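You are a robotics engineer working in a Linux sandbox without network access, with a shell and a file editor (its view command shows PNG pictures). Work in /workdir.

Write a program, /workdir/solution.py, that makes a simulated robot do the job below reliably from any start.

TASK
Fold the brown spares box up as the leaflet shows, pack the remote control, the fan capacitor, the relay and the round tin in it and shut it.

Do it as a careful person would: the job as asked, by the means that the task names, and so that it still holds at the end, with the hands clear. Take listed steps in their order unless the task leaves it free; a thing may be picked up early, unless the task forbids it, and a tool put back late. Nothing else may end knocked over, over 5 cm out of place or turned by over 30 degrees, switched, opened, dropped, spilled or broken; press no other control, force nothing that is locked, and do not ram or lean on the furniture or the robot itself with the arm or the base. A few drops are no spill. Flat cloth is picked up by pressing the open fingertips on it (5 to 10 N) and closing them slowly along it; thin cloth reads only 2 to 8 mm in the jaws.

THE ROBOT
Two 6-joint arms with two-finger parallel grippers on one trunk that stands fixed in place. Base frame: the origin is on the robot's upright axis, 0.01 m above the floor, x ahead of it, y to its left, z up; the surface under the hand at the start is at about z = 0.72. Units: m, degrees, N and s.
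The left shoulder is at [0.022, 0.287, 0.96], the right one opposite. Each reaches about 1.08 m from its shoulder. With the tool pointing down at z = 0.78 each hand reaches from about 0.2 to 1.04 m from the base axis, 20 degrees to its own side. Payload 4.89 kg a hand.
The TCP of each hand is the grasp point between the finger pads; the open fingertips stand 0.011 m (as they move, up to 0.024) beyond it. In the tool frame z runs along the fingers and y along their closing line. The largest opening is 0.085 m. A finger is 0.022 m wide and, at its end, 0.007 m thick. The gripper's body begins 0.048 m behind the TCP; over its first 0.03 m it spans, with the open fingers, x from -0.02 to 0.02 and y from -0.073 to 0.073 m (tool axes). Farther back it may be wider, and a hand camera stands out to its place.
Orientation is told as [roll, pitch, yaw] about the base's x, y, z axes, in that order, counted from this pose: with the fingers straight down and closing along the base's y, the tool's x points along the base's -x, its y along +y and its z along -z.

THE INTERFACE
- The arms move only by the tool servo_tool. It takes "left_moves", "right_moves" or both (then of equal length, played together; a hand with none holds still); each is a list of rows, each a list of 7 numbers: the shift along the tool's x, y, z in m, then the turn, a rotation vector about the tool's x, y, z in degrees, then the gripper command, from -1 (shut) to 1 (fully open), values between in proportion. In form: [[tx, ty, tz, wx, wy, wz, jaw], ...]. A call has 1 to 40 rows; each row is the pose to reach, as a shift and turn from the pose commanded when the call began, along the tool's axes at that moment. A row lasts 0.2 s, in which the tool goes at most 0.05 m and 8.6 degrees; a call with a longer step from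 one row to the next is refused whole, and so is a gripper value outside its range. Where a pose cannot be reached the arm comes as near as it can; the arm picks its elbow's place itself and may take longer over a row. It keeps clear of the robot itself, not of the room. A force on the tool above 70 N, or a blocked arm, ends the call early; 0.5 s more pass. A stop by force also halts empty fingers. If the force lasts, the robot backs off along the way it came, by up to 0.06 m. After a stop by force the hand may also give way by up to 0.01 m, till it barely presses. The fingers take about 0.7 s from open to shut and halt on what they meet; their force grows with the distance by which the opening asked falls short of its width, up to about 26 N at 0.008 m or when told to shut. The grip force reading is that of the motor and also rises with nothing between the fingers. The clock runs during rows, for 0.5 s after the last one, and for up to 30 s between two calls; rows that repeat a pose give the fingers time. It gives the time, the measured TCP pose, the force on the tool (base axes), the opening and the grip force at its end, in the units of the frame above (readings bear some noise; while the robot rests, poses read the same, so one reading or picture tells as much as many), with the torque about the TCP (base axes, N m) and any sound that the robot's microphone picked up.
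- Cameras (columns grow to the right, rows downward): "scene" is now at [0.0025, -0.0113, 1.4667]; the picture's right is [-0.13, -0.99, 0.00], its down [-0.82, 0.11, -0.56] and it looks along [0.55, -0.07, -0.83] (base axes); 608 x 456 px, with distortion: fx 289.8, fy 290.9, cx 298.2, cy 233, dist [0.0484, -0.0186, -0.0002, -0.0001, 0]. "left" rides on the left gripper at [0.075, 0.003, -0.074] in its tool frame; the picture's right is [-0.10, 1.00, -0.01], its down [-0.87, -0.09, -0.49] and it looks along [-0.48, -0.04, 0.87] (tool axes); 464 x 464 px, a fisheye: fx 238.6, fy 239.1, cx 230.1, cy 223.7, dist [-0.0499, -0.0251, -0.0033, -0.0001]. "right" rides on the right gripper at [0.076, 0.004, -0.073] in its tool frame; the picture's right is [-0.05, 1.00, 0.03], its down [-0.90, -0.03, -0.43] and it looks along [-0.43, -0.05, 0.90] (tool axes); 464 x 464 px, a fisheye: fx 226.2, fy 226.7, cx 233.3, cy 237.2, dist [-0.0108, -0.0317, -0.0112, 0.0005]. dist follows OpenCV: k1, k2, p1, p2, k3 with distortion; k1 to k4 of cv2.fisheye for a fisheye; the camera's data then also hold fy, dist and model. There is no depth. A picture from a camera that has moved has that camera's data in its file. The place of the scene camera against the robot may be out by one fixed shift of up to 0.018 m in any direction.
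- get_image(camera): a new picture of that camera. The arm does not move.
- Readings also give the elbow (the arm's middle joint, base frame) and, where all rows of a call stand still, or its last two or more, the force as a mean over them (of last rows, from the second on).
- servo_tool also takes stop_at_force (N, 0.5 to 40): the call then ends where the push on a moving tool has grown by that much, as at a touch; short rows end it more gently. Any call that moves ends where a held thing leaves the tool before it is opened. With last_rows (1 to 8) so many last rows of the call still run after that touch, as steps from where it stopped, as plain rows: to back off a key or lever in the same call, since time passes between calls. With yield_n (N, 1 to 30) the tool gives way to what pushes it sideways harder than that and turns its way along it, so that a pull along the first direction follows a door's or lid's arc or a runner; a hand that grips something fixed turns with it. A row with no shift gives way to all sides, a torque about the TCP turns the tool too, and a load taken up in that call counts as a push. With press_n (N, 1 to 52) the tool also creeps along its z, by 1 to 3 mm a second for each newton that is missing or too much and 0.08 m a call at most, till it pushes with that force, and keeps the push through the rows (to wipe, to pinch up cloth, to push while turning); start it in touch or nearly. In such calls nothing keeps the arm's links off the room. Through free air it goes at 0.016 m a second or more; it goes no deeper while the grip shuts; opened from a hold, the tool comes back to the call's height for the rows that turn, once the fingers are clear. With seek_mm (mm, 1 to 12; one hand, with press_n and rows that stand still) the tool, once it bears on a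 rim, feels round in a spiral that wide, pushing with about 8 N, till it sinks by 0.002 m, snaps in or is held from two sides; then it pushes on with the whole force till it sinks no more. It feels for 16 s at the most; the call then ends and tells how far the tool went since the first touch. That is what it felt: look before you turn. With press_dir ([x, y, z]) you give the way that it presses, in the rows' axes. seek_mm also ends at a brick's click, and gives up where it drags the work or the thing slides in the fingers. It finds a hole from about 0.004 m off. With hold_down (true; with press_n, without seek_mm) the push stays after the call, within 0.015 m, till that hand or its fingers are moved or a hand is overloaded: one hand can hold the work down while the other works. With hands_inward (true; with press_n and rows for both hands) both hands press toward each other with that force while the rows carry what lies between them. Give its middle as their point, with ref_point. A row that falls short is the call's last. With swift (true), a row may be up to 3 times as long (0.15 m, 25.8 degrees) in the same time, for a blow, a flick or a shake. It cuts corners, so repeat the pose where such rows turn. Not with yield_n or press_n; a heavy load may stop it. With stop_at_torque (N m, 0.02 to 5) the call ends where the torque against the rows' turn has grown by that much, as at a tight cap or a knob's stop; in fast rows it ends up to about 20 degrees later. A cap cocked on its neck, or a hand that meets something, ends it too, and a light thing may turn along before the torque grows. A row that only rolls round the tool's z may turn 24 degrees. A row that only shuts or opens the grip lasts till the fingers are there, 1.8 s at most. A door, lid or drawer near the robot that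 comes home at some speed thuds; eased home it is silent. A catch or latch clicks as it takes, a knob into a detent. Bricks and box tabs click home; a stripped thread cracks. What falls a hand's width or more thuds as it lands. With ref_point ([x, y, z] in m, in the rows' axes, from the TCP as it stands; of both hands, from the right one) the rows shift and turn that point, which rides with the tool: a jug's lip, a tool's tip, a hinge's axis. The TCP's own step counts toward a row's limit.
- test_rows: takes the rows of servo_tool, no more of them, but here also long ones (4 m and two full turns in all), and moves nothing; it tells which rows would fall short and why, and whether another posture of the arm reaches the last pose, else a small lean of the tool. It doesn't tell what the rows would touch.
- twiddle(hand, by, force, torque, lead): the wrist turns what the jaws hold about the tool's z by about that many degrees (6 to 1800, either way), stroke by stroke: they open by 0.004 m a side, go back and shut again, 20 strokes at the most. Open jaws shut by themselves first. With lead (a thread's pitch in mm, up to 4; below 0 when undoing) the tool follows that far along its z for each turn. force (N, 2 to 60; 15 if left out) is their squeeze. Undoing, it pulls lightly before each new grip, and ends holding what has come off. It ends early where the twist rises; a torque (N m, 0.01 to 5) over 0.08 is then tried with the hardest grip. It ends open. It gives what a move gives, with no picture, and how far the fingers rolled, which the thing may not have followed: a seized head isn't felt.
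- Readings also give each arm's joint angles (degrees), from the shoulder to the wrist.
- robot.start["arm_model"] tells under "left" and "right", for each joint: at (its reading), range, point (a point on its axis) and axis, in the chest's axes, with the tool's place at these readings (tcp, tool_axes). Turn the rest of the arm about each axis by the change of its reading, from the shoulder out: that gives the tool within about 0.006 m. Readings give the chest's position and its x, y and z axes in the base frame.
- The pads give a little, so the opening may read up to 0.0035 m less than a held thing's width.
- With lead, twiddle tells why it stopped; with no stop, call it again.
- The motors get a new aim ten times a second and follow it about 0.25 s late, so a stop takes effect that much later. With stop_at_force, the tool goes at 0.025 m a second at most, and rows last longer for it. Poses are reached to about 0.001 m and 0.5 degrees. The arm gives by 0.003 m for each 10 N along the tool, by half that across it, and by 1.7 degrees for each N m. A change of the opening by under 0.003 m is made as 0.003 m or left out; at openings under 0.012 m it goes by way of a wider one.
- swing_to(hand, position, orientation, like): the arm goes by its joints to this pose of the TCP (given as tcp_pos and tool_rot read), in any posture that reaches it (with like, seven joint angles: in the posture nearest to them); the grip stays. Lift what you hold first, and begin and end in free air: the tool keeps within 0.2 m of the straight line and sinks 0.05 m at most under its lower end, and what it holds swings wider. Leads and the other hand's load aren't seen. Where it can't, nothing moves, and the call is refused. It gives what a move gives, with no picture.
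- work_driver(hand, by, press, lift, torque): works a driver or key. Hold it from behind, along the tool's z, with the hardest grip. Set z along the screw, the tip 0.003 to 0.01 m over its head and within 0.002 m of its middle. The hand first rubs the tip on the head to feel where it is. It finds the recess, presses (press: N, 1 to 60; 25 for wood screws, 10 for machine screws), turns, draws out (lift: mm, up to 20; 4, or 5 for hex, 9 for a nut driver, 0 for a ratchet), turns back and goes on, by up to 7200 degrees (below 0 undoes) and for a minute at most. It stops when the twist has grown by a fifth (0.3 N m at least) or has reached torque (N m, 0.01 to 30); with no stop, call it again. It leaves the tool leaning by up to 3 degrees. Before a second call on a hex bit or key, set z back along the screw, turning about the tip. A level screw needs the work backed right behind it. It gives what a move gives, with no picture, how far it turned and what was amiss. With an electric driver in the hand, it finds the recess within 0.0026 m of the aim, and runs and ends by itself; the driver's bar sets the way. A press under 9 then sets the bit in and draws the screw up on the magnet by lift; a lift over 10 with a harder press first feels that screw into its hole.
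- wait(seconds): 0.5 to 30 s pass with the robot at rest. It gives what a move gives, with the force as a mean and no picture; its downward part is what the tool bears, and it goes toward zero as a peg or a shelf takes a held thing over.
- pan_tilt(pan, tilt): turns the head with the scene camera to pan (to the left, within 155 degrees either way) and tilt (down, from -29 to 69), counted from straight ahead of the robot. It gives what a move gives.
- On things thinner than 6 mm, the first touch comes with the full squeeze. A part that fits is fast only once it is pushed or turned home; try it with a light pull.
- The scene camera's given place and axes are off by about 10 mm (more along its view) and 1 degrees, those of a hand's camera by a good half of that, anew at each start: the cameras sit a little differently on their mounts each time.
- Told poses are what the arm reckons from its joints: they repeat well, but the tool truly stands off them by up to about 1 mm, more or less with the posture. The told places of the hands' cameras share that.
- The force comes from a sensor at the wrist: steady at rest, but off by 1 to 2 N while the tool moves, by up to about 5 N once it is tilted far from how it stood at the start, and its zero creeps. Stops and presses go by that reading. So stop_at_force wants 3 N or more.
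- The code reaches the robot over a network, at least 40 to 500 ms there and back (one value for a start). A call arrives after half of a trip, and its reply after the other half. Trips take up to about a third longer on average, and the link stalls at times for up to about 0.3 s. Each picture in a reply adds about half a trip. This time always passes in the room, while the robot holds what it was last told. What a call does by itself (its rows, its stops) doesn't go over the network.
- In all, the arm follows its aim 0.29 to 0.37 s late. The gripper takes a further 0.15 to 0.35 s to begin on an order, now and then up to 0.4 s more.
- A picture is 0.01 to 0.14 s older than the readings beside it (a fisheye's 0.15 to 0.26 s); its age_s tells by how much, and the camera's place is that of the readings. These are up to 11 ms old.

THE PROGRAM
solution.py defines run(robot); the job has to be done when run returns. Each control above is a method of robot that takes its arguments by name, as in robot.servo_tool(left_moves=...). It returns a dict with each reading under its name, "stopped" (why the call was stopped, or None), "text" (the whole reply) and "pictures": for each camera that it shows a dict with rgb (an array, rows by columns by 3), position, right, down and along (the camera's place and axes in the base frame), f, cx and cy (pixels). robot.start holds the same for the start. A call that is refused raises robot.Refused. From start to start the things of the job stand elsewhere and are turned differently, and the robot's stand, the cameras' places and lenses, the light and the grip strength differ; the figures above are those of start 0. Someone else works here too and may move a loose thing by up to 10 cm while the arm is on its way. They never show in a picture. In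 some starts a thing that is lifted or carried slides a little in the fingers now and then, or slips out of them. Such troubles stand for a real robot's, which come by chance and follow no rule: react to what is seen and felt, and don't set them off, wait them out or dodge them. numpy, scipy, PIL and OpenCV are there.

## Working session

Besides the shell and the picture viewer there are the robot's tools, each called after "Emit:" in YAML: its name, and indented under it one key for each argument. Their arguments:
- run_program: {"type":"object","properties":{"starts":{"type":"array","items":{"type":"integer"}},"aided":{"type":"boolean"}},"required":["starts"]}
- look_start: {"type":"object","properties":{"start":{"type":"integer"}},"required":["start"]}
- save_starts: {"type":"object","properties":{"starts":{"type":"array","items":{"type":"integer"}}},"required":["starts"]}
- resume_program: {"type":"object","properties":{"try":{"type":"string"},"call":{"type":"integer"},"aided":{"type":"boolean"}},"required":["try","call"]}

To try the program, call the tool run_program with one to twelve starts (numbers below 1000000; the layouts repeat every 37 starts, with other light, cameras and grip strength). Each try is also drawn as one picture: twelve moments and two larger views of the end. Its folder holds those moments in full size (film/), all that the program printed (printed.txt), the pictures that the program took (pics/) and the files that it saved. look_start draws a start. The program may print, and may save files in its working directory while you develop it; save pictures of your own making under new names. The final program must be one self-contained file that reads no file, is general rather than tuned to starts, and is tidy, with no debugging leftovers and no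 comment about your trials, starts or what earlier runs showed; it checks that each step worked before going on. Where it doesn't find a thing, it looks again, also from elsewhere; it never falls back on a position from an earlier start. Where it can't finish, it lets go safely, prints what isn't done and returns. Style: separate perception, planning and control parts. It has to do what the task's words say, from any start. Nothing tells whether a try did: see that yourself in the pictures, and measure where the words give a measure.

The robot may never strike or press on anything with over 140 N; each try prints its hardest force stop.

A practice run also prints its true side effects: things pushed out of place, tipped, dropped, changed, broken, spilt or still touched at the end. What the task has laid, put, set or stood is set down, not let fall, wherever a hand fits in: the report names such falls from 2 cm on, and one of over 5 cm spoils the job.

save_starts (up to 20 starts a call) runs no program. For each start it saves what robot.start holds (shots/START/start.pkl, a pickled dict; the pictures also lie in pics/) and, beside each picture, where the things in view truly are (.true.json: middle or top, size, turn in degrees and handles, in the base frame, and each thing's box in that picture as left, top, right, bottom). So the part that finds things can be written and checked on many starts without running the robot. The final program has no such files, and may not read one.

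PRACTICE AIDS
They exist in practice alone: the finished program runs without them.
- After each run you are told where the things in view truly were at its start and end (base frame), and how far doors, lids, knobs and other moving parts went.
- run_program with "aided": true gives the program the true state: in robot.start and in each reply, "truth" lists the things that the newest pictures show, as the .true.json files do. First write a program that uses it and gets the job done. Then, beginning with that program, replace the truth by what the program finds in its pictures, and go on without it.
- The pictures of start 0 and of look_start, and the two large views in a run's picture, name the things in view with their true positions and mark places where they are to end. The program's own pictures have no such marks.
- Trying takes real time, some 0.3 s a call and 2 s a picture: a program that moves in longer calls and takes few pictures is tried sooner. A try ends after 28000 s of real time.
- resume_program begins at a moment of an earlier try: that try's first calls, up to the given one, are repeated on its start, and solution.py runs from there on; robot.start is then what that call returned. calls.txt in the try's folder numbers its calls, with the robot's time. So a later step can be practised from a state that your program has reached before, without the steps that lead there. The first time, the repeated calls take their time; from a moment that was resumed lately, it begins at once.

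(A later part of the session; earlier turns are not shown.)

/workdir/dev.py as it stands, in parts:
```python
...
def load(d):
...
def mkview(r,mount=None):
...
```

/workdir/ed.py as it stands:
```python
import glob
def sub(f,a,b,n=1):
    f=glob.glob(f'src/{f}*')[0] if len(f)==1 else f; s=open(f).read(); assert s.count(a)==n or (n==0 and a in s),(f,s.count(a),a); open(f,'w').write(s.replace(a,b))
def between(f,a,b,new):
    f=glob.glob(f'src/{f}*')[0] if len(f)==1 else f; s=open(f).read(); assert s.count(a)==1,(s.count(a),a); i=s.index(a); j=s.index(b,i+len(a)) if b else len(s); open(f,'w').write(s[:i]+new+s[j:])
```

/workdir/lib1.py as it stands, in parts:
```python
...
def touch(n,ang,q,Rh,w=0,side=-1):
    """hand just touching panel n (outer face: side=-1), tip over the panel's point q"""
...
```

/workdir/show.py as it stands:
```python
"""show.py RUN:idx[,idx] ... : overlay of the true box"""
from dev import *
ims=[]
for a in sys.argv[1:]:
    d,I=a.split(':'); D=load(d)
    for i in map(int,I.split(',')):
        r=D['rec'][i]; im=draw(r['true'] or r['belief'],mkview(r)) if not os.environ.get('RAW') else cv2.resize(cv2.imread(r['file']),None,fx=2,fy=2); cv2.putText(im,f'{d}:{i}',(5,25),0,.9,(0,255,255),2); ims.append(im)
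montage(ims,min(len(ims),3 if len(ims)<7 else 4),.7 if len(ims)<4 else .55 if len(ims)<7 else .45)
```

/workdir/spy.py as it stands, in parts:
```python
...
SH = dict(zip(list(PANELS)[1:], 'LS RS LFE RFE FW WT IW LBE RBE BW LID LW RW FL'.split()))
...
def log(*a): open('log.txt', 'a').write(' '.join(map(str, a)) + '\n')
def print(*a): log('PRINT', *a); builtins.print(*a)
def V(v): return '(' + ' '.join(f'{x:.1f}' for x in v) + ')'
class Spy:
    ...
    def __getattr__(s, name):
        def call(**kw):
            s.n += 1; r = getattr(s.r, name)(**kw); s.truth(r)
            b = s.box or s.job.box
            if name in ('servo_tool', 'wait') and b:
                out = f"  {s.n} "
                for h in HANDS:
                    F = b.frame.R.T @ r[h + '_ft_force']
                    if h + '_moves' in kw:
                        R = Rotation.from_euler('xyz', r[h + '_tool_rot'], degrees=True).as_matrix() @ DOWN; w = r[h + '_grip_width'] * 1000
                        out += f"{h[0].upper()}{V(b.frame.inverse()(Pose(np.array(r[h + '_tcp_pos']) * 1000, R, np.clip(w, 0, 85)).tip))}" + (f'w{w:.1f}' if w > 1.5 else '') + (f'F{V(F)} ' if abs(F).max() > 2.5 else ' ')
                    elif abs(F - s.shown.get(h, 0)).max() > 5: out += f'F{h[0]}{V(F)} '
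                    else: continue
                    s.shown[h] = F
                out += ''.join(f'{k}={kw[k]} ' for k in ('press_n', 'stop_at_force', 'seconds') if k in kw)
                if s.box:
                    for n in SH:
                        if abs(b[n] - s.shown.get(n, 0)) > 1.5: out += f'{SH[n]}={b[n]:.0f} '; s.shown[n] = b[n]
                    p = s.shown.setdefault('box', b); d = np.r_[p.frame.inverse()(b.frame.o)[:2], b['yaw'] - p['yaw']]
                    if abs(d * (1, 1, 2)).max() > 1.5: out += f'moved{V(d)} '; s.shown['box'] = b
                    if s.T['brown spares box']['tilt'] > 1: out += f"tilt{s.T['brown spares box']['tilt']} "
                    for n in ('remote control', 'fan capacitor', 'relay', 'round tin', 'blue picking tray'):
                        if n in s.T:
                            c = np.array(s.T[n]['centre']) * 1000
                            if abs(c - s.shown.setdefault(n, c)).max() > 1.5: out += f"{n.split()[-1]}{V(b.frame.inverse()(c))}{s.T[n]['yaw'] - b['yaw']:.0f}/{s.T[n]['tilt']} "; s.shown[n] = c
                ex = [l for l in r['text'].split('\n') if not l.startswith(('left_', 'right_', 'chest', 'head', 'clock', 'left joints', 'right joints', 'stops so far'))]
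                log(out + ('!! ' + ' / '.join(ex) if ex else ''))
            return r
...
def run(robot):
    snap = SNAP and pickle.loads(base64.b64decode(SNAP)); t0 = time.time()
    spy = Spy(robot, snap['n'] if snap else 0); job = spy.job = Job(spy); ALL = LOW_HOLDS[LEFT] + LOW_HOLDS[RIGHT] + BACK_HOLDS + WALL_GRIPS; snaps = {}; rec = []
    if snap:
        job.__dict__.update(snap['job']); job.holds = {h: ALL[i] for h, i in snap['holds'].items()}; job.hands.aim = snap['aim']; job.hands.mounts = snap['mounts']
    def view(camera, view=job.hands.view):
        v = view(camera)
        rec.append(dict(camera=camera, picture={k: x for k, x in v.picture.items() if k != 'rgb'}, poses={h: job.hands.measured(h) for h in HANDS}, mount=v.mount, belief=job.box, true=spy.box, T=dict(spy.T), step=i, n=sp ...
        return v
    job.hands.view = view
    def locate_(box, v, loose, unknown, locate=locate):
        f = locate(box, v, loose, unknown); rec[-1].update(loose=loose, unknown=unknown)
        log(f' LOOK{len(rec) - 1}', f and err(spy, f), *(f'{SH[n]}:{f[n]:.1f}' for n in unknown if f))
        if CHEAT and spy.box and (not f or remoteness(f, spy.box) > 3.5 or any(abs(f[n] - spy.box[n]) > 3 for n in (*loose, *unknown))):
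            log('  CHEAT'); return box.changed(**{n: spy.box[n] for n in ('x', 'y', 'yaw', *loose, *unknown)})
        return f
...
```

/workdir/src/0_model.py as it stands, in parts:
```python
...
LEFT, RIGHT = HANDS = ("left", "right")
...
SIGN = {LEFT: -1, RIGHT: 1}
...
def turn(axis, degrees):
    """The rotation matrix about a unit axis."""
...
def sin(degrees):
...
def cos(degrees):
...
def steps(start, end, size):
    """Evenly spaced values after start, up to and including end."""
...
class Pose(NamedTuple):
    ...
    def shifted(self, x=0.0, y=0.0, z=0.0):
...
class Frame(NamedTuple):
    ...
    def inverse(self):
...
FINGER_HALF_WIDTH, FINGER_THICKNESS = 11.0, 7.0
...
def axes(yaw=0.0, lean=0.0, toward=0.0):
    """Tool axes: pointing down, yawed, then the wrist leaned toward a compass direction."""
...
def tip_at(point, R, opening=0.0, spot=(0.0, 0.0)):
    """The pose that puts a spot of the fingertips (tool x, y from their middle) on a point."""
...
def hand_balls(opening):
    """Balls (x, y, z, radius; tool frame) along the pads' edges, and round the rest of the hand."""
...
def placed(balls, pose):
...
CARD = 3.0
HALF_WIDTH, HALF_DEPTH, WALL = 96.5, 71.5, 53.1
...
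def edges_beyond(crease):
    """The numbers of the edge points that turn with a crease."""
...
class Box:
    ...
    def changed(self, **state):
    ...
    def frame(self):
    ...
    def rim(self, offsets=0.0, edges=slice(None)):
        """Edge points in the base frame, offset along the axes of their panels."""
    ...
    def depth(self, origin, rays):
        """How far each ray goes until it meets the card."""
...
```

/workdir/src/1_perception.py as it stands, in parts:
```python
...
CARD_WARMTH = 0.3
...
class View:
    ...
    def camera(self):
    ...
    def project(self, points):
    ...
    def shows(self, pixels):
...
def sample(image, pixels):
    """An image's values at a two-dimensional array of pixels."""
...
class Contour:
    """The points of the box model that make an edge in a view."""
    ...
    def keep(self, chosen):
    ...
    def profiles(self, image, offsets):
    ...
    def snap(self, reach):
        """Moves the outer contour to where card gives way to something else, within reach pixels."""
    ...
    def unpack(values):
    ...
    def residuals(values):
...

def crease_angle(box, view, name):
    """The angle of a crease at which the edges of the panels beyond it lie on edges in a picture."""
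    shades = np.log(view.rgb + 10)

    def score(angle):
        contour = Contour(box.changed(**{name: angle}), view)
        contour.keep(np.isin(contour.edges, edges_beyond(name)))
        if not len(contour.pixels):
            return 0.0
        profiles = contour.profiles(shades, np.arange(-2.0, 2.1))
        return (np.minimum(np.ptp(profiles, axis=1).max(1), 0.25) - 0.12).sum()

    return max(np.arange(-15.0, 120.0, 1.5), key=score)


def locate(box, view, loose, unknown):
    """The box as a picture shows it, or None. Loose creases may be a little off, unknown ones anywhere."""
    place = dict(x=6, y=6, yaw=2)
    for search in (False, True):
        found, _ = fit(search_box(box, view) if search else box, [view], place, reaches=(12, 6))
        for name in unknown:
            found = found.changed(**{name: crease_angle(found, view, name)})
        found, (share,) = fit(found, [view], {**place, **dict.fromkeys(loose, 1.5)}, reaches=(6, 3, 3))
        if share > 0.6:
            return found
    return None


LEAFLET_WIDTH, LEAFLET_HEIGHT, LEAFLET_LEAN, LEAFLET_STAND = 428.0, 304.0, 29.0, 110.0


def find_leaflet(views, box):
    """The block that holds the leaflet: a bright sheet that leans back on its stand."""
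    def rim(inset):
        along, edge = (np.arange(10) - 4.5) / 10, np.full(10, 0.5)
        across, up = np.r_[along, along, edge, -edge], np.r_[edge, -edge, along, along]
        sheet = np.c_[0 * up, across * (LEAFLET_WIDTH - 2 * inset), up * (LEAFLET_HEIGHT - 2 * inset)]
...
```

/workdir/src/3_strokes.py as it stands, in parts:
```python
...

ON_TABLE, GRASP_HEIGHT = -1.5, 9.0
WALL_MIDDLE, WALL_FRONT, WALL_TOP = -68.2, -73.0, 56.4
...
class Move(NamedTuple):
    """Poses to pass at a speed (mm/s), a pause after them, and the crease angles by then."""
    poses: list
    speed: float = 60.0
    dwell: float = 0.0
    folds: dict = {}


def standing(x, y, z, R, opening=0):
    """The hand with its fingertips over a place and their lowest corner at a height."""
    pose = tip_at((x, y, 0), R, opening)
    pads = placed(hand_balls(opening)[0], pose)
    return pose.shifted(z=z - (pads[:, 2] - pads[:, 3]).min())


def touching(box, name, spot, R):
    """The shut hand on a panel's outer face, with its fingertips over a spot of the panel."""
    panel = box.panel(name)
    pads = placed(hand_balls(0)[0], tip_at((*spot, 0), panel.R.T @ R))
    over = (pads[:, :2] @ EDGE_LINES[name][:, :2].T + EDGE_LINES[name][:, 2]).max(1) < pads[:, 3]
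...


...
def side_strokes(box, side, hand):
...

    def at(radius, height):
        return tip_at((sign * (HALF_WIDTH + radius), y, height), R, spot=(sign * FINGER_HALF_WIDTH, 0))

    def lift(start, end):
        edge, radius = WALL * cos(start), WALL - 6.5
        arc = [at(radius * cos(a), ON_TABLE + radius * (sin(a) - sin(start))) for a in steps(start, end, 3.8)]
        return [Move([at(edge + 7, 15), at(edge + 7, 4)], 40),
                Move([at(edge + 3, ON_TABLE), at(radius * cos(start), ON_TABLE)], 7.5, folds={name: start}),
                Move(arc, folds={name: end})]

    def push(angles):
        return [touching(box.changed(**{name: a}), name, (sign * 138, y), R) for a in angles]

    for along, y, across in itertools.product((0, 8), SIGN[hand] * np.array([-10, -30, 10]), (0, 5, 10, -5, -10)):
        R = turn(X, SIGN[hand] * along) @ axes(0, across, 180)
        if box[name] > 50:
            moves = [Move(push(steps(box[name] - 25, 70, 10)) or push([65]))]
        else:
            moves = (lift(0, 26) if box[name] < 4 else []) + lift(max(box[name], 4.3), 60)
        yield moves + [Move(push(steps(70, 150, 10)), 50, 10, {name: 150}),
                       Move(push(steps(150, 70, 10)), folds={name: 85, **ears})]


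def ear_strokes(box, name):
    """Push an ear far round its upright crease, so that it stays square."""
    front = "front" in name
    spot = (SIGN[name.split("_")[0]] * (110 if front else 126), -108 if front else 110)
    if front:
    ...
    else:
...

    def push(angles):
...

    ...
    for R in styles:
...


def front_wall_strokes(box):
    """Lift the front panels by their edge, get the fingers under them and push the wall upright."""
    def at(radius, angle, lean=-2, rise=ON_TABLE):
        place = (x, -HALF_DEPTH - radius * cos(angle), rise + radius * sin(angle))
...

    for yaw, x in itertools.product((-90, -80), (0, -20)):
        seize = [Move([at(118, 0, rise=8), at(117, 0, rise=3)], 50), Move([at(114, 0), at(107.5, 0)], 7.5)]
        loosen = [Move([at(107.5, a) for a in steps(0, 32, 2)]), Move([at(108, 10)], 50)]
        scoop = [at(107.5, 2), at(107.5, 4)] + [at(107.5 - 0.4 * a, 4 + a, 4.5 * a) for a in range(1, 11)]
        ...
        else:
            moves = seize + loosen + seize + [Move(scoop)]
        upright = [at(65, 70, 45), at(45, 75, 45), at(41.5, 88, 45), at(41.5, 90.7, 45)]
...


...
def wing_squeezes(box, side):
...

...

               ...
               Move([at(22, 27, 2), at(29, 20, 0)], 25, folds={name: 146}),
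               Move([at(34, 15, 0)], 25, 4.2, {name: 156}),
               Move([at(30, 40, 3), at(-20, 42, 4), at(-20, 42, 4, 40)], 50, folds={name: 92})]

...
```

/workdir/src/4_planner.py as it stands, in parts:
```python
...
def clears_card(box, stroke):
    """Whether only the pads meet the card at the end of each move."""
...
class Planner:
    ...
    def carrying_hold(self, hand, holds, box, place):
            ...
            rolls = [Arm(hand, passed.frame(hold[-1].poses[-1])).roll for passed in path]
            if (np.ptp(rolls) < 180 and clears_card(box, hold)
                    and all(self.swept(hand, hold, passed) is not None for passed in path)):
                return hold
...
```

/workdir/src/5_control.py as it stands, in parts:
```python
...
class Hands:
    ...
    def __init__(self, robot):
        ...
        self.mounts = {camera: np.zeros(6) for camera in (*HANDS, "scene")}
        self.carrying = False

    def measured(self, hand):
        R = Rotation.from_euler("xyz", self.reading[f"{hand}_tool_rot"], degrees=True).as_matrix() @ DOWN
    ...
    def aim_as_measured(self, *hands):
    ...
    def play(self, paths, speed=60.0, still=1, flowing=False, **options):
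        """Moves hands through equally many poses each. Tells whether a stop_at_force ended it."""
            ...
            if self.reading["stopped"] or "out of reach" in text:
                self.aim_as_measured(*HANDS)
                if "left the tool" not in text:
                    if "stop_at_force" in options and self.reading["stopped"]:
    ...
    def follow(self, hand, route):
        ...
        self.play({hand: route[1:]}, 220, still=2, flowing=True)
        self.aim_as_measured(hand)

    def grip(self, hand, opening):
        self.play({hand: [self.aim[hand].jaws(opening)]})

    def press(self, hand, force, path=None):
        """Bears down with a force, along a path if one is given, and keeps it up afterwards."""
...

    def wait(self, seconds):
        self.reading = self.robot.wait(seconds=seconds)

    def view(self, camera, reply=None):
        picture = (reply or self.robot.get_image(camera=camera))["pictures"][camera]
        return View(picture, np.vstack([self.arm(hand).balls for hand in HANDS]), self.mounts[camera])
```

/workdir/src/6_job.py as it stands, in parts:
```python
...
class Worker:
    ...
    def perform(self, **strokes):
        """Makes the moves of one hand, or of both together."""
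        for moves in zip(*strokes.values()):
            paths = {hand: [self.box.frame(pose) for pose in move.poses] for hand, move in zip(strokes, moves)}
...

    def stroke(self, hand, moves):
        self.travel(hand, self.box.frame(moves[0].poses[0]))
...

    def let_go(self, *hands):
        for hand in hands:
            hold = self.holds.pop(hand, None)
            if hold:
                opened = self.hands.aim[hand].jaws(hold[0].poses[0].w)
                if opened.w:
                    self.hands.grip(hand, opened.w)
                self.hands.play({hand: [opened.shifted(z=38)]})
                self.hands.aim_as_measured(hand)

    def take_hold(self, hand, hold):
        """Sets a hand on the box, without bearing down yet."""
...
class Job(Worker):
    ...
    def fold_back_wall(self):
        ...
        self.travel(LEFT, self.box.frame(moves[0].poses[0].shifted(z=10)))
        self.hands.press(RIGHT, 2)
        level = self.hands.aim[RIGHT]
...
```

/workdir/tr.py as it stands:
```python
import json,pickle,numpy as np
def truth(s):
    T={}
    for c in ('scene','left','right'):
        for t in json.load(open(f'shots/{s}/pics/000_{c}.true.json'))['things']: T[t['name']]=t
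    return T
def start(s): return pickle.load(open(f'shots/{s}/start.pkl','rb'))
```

View /workdir/v/a.png

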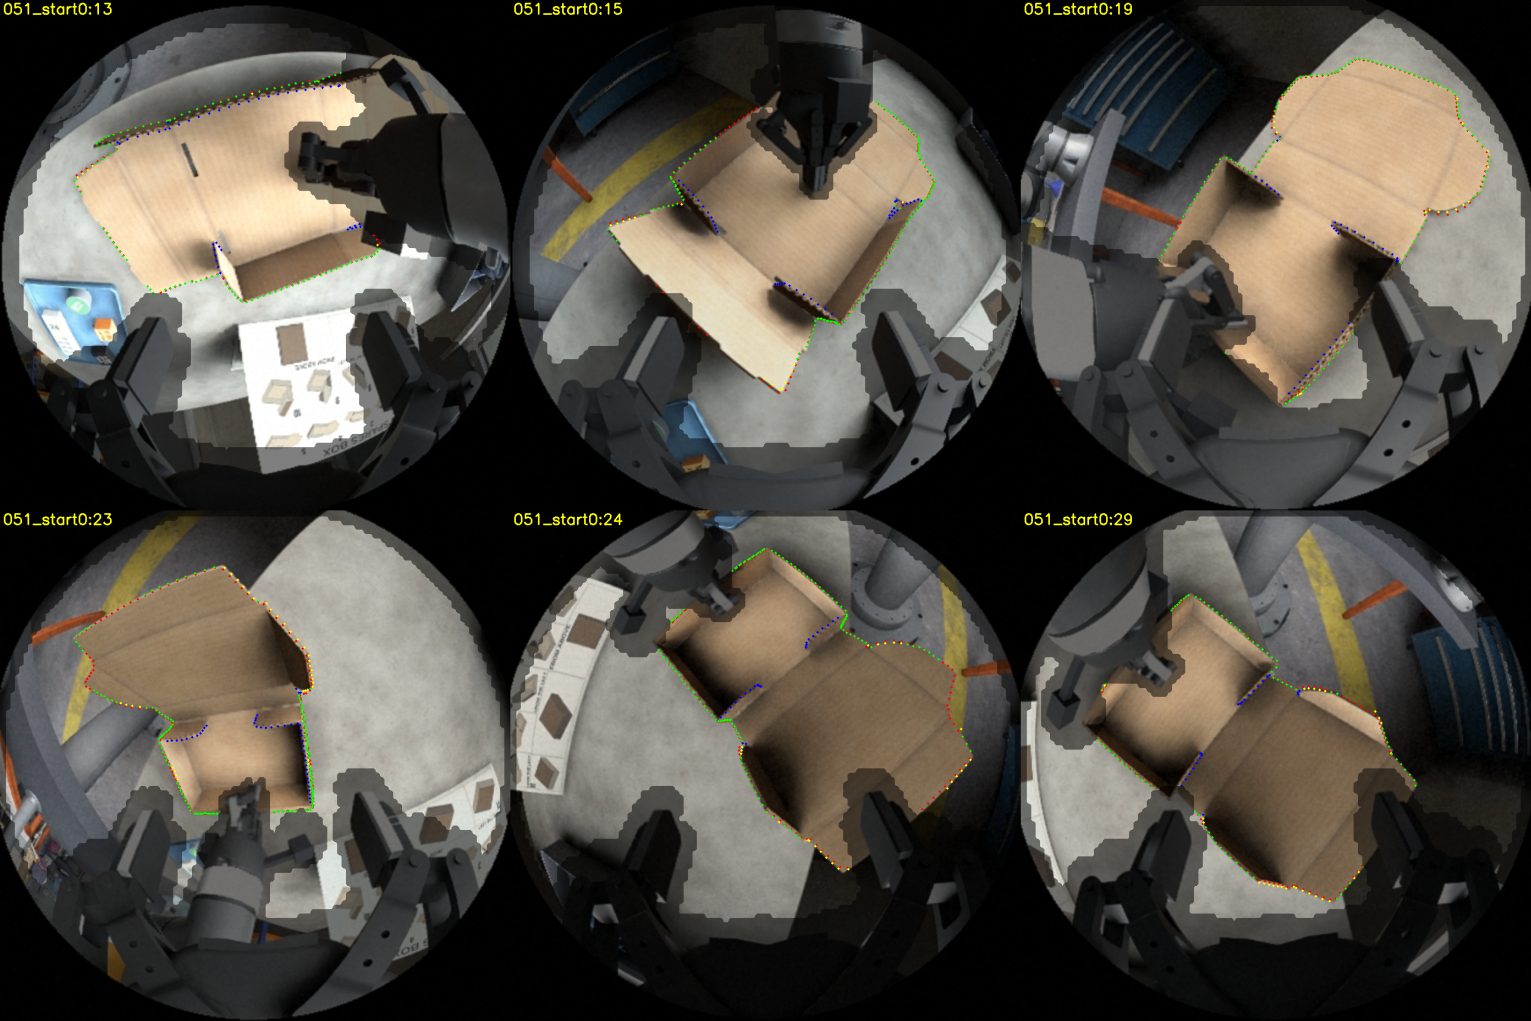

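```bash
cd /workdir && python3 - <<'E'
from ed import *
between('1','def crease_angle','def locate','''def crease_angle(box, view, name):
    """The angle of a crease at which the panels beyond it cover the card in a picture and end at sharp edges."""
    angles, edges = np.arange(-15.0, 120.0, 1.5), edges_beyond(name)
    boxes = [box.changed(**{name: angle}) for angle in angles]
    sweep = np.array([folded.rim(edges=edges) for folded in boxes])
    travel = np.linalg.norm(sweep[-1] - sweep[0], axis=1)
    outermost = np.argsort(-travel)[:np.sum(travel > 0.55 * travel.max())]
    outermost = outermost[::1 + len(outermost) // 25]
    pixels = view.project(sweep[:, outermost]).reshape(-1, 2)
    pixels = pixels[view.shows(pixels)]
    if not len(pixels):
        return 0.0
    rays, brown = view.rays(pixels), brownness(box, view, pixels)
    shades = np.log(view.rgb.mean(2) + 15)

    def score(folded):
        contour = Contour(folded, view)
        contour.keep(np.isin(contour.edges, edges[outermost]))
        covered = brown @ np.isfinite(folded.depth(view.camera.o, rays))
        if not len(contour.pixels):
            return covered
        slopes = abs(np.diff(contour.profiles(shades, np.arange(-1.5, 5, 3))))
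        return covered + 4 * np.clip((slopes[:, 0] - slopes[:, 1]) / 0.15, 0, 1).sum()

    return max(boxes, key=score)[name]


def brownness(box, view, pixels):
    """From -1 where pixels have the colour of the room round the box to 1 where they have the card's."""
    contour = Contour(box, view)
    room = np.median(contour.profiles(view.warmth, np.array([6.0]))[contour.against_room])
    warmth, red = (sample(image, pixels[None])[0] for image in (view.warmth, view.rgb[..., 0]))
    return np.clip((warmth - room) / CARD_WARMTH * 4 - 2, -1, 1) * np.clip(red / 25 - 1, 0, 1)


''')
E
cat > ev.py <<'E'
"""ev.py RUNGLOB... : re-run locate on recorded looks"""
from dev import *
from multiprocessing import Pool
def one(a):
    d,i,r=a; v=mkview(r); f=locate(r['belief'],v,r['loose'],r['unknown']); t=r['true']
    if not f: return d,i,None,{},[SH[n] for n in r['unknown']]
    return d,i,np.r_[t.frame.inverse()(f.frame.o)[:2],f['yaw']-t['yaw']],{SH[n]:(f[n],t[n]) for n in (*r['loose'],*r['unknown']) if not (n=='back_wall' and t[n]<5)},[SH[n] for n in r['unknown']]
J=[(d[5:],i,r) for g in sys.argv[1:] for d in sorted(glob.glob('runs/'+g)) for i,r in enumerate(load(d)['rec']) if 'loose' in r and r['true']]
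if os.environ.get('ONLY'): J=[j for j in J if any(SH[n] in os.environ['ONLY'].split(',') for n in j[2]['unknown'])]
with Pool(2) as p: Rr=p.map(one,J,4)
E={}; tol=float(os.environ.get('TOL',4))
for d,i,e,a,u in Rr:
    bad=[f"{k}{'*'*(k in u)}={x:.0f}/{y:.0f}" for k,(x,y) in a.items() if abs(x-y)>tol]
    if e is None or abs(e*(1,1,2.5)).max()>2.5 or bad: print(d,i,u,e if e is None else V(e),*bad)
    for k in u:
        if k in a: E.setdefault(k+str(int(round(a[k][1]/30)*30)),[]).append(a[k][0]-a[k][1])
P=np.array([r[2] for r in Rr if r[2] is not None]); print(len(Rr),'mean',P.mean(0).round(2).tolist(),'sd',P.std(0).round(2).tolist())
print(' '.join(f'{k}:{np.median(x):.1f}±{np.median(abs(x-np.median(x)))*1.5:.1f}({len(x)})' for k,x in sorted(E.items())))
E
python3 ev.py '051*'
```

```text
051_start0 13 ['RFE'] (0.5 -0.1 0.1) RFE*=88/83
051_start0 25 [] (1.5 0.1 -0.1) RW=75/90
051_start0 26 ['LW'] (3.2 -0.7 0.1) RW=76/90
051_start0 28 ['LW'] (-0.1 -1.1 -0.0) RW=83/90
35 mean [0.34, 0.48, 0.03] sd [0.83, 0.78, 0.21]
BW30:1.6±0.0(1) FW60:-0.8±1.3(2) FW90:0.2±0.0(1) LBE90:1.0±0.0(1) LFE90:1.0±0.1(2) LS0:-1.1±0.0(3) LS90:0.3±0.5(2) LW60:-1.2±0.0(1) LW90:1.0±0.1(3) RBE90:0.9±0.0(1) RFE90:3.1±2.5(2) RS90:-0.2±0.6(4) RW60:-0.5±0.0(1) RW90:1.3±0.0(1)
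```

```bash
cd /workdir && python3 - <<'E'
from ed import *
between('1','    def residuals(values):','    fitted = unpack(values)\n    return','''    def residuals(values, tolerance):
        fitted = unpack(values)
        errors = np.concatenate([contour.errors(fitted) for contour in contours])
        tempered = np.sign(errors) * tolerance * np.sqrt(np.log1p((errors / tolerance) ** 2))
        return np.r_[tempered, (values - prior) / scale]

    for reach in reaches:
        contours = [Contour(unpack(values), view).snap(reach) for view in views]
        values = least_squares(residuals, values, x_scale=scale, args=[reach / 4], max_nfev=12).x
''')
E
TOL=3 python3 ev.py '051*'; python3 show.py 051_start0:25,26,28
```

```text
051_start0 13 ['RFE'] (0.6 0.0 0.0) RFE*=87/83
051_start0 21 ['BW'] (2.5 0.5 0.6)
051_start0 26 ['LW'] (3.1 -0.4 0.1)
051_start7 11 ['LS'] (0.1 0.9 -0.1) LFE=-10/0 LBE=-10/0
35 mean [0.33, 0.52, 0.03] sd [0.84, 0.72, 0.21]
BW30:1.6±0.0(1) FW60:-0.4±0.8(2) FW90:0.1±0.0(1) LBE90:0.7±0.0(1) LFE90:0.6±1.0(2) LS0:-1.2±0.7(3) LS90:0.2±0.5(2) LW60:-1.2±0.0(1) LW90:0.2±0.3(3) RBE90:0.9±0.0(1) RFE90:2.1±2.2(2) RS90:0.0±1.0(4) RW60:-1.0±0.0(1) RW90:1.7±0.0(1)
```

View /workdir/v/a.png

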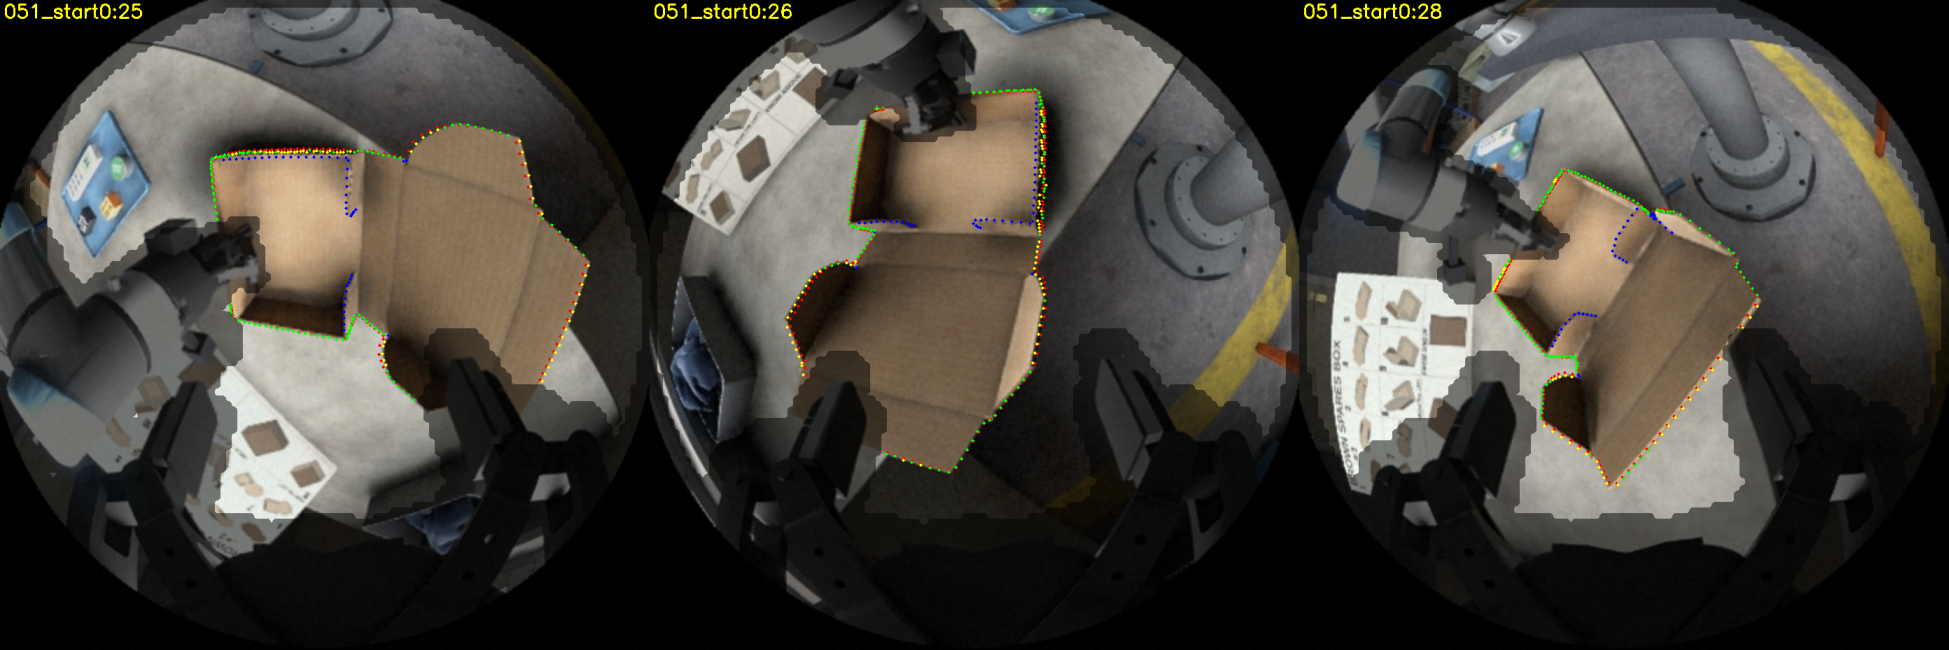

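```bash
cd /workdir && python3 - <<'E'
from ed import *
sub('3','ON_TABLE, GRASP_HEIGHT = -1.5, 9.0','SKIM_HEIGHT, GRASP_HEIGHT = 0.7, 9.0')
sub('3','''a pause after them, and the crease angles by then."""''','''a pause after them, and the crease angles by then.

    A move that gauges ends pressed on flat card; the height felt there corrects the moves after it.
    """''')
sub('3','''    folds: dict = {}
''','''    folds: dict = {}
    gauges: bool = False
''')
between('3','def standing','def touching','''def lowest(pose):
    """The height of the lowest corner of the fingertips."""
    pads = placed(hand_balls(round(pose.w))[0], pose)
    return (pads[:, 2] - pads[:, 3]).min()


def standing(x, y, z, R, opening=0):
    """The hand with its fingertips over a place and their lowest corner at a height."""
    pose = tip_at((x, y, 0), R, opening)
    return pose.shifted(z=z - lowest(pose))


def gauging(x, y, R):
    """Feel the card's height, so that the fingertips can then skim the table without dragging on it."""
    above = standing(x, y, CARD + 7, R)
    return [Move([above]), Move([standing(x, y, CARD - 3.5, R)], 25, 0.5, gauges=True), Move([above])]


''')
between('3','    def at(radius, height):','def ear_strokes','''    def at(radius, height):
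        pose = tip_at((sign * (HALF_WIDTH + radius), y, 0), R, spot=(sign * FINGER_HALF_WIDTH, 0))
        return pose.shifted(z=height - lowest(pose))

    def lift(start, end, height):
        edge, radius = WALL * cos(start), WALL - 7
        arc = [at(radius * cos(a), height + radius * (sin(a) - sin(start))) for a in steps(start, end, 3.8)]
        return [Move([at(edge + 7, 12), at(edge + 6, 4)], 40),
                Move([at(edge + 3, height), at(radius * cos(start), height)], 10, folds={name: start}),
                Move(arc, folds={name: end})]

    def push(angles):
        return [touching(box.changed(**{name: a}), name, (sign * 138, y), R) for a in angles]

    for along, y, across in itertools.product((0, 8), SIGN[hand] * np.array([-10, -30, 10]), (0, 4, 8)):
        R = turn(X, SIGN[hand] * along) @ axes(0, sign * across, 180)
        if box[name] > 50:
            moves = [Move(push(steps(box[name] - 25, 70, 10)) or push([65]))]
        elif box[name] > 6:
            moves = lift(box[name], 60, 2.5)
        else:
            moves = gauging(sign * 125, y, R) + lift(0, 26, SKIM_HEIGHT) + lift(4.3, 60, SKIM_HEIGHT + 0.5)
        yield moves + [Move(push(steps(70, 150, 10)), 50, 10, {name: 150}),
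                       Move(push(steps(150, 70, 10)), folds={name: 85, **ears})]


''')
sub('3','rise=ON_TABLE):','rise=-1.5):')
sub('3','''Move([at(114, 0), at(107.5, 0)], 7.5)]''','''
                 Move([at(radius, 0, rise=SKIM_HEIGHT) for radius in (114, 107.5)], 8)]''')
sub('3','''rise=3)], 50), \n''','''rise=4)], 50),\n''')
sub('3','moves = seize + loosen','moves = gauging(x, -160, seize[0].poses[0].R) + seize + loosen')
sub('3','''Move([at(34, 15, 0)], 25, 4.2, {name: 156})''','''Move([at(34, 11, 0)], 25, 6, {name: 162})''')
sub('4','clears_card(box, hold)\n','clears_card(box, hold[:1])\n')
between('6','        for moves in zip(*strokes','    def stroke','''        rise = 0.0
        for moves in zip(*strokes.values()):
            paths = {hand: [self.box.frame(pose.shifted(z=rise)) for pose in move.poses]
                     for hand, move in zip(strokes, moves)}
            self.hands.play(paths, moves[0].speed)
            self.box = self.box.changed(**moves[0].folds)
            if moves[0].dwell:
                self.hands.wait(moves[0].dwell)
            if moves[0].gauges:
                rise = lowest(self.hands.measured(*strokes)) - self.box["z"] - CARD

''')
between('6','    def let_go','    def take_hold','''    def let_go(self, *hands):
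        for hand in hands:
            hold = self.holds.pop(hand, None)
            if hold:
                self.hands.ease(hand)
                if hold[0].poses[0].w:
                    self.hands.grip(hand, hold[0].poses[0].w)
                self.hands.play({hand: [self.hands.aim[hand].shifted(z=15)]})

''')
sub('5','''    def wait(self''','''    def ease(self, hand):
        """Ends a press, but stays in touch."""
        if hand in self.pressing:
            self.press(hand, 2)
            self.pressing.remove(hand)

    def wait(self''')
sub('5','''R[2]])
        self.aim_as_measured(hand)
''','''R[2]])
        self.aim_as_measured(hand)
        self.pressing.add(hand)
''')
sub('5','        self.carrying = False\n\n','        self.pressing, self.carrying = set(), False\n\n')
sub('5','''                self.aim_as_measured(*HANDS)
''','''                self.aim_as_measured(*HANDS)
''')
sub('5','''    def view(self, camera, reply=None):
        picture = (reply or self.robot.get_image(camera=camera))["pictures"][camera]''','''    def view(self, camera):
        self.wait(0.5)
        picture = self.robot.get_image(camera=camera)["pictures"][camera]''')
sub('6','self.hands.press(RIGHT, 2)','self.hands.ease(RIGHT)')
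sub('spy.py',"job.hands.mounts = snap['mounts']","job.hands.mounts = snap['mounts']; job.hands.pressing = set(job.holds)")
sub('spy.py',"log(out + ('!! '","if out.split()[1:] != ['seconds=0.5'] or ex: log(out + ('!! '")
E
python3 mock.py 18 7 11 22 1 33 | sort -n
```

```text
1: [5 slide(0,20,-15)] [6 slide(0,20,0) gap-4] [10 slide(0,0,0)] [13 l:con:6] [14 l:cap:6] [15 l:rel:6] [16 l:tin:6] [17 slide(0,0,15)] T=934 calls=412 cpu=22
7: [3 slide(0,0,-15)] [4 slide(0,0,0)] [5 slide(-0,-20,0)] [6 slide(-0,-60,15)] [8 slide(20,-60,15)] [13 l:con:6] [14 l:cap:5] [15 l:rel:6] [16 l:tin:6] T=968 calls=420 cpu=24
11: [2 slide(0,0,-30)] [4 slide(0,0,-15) FAIL the right hand has no free way] T=241 calls=100 cpu=8
18: [0 gap-1] [2 slide(-0,20,-30) 11s] [3 gap-2] [4 slide(-0,20,15) gap-2] [6 FAIL the left hand has no free way gap-12] T=386 calls=163 cpu=19
22: [4 slide(0,0,15)] [6 gap-4] [7 gap-4] [8 slide(0,0,30) gap-4] [10 slide(0,0,45)] [13 l:con:6] [14 l:cap:6] [15 l:rel:6] [16 l:tin:6] T=904 calls=401 cpu=21
33: [5 slide(0,20,0)] [10 slide(0,0,0)] [13 l:con:6] [14 l:cap:6] [15 l:rel:6] [16 l:tin:6] [17 slide(0,0,15)] T=907 calls=398 cpu=20
```

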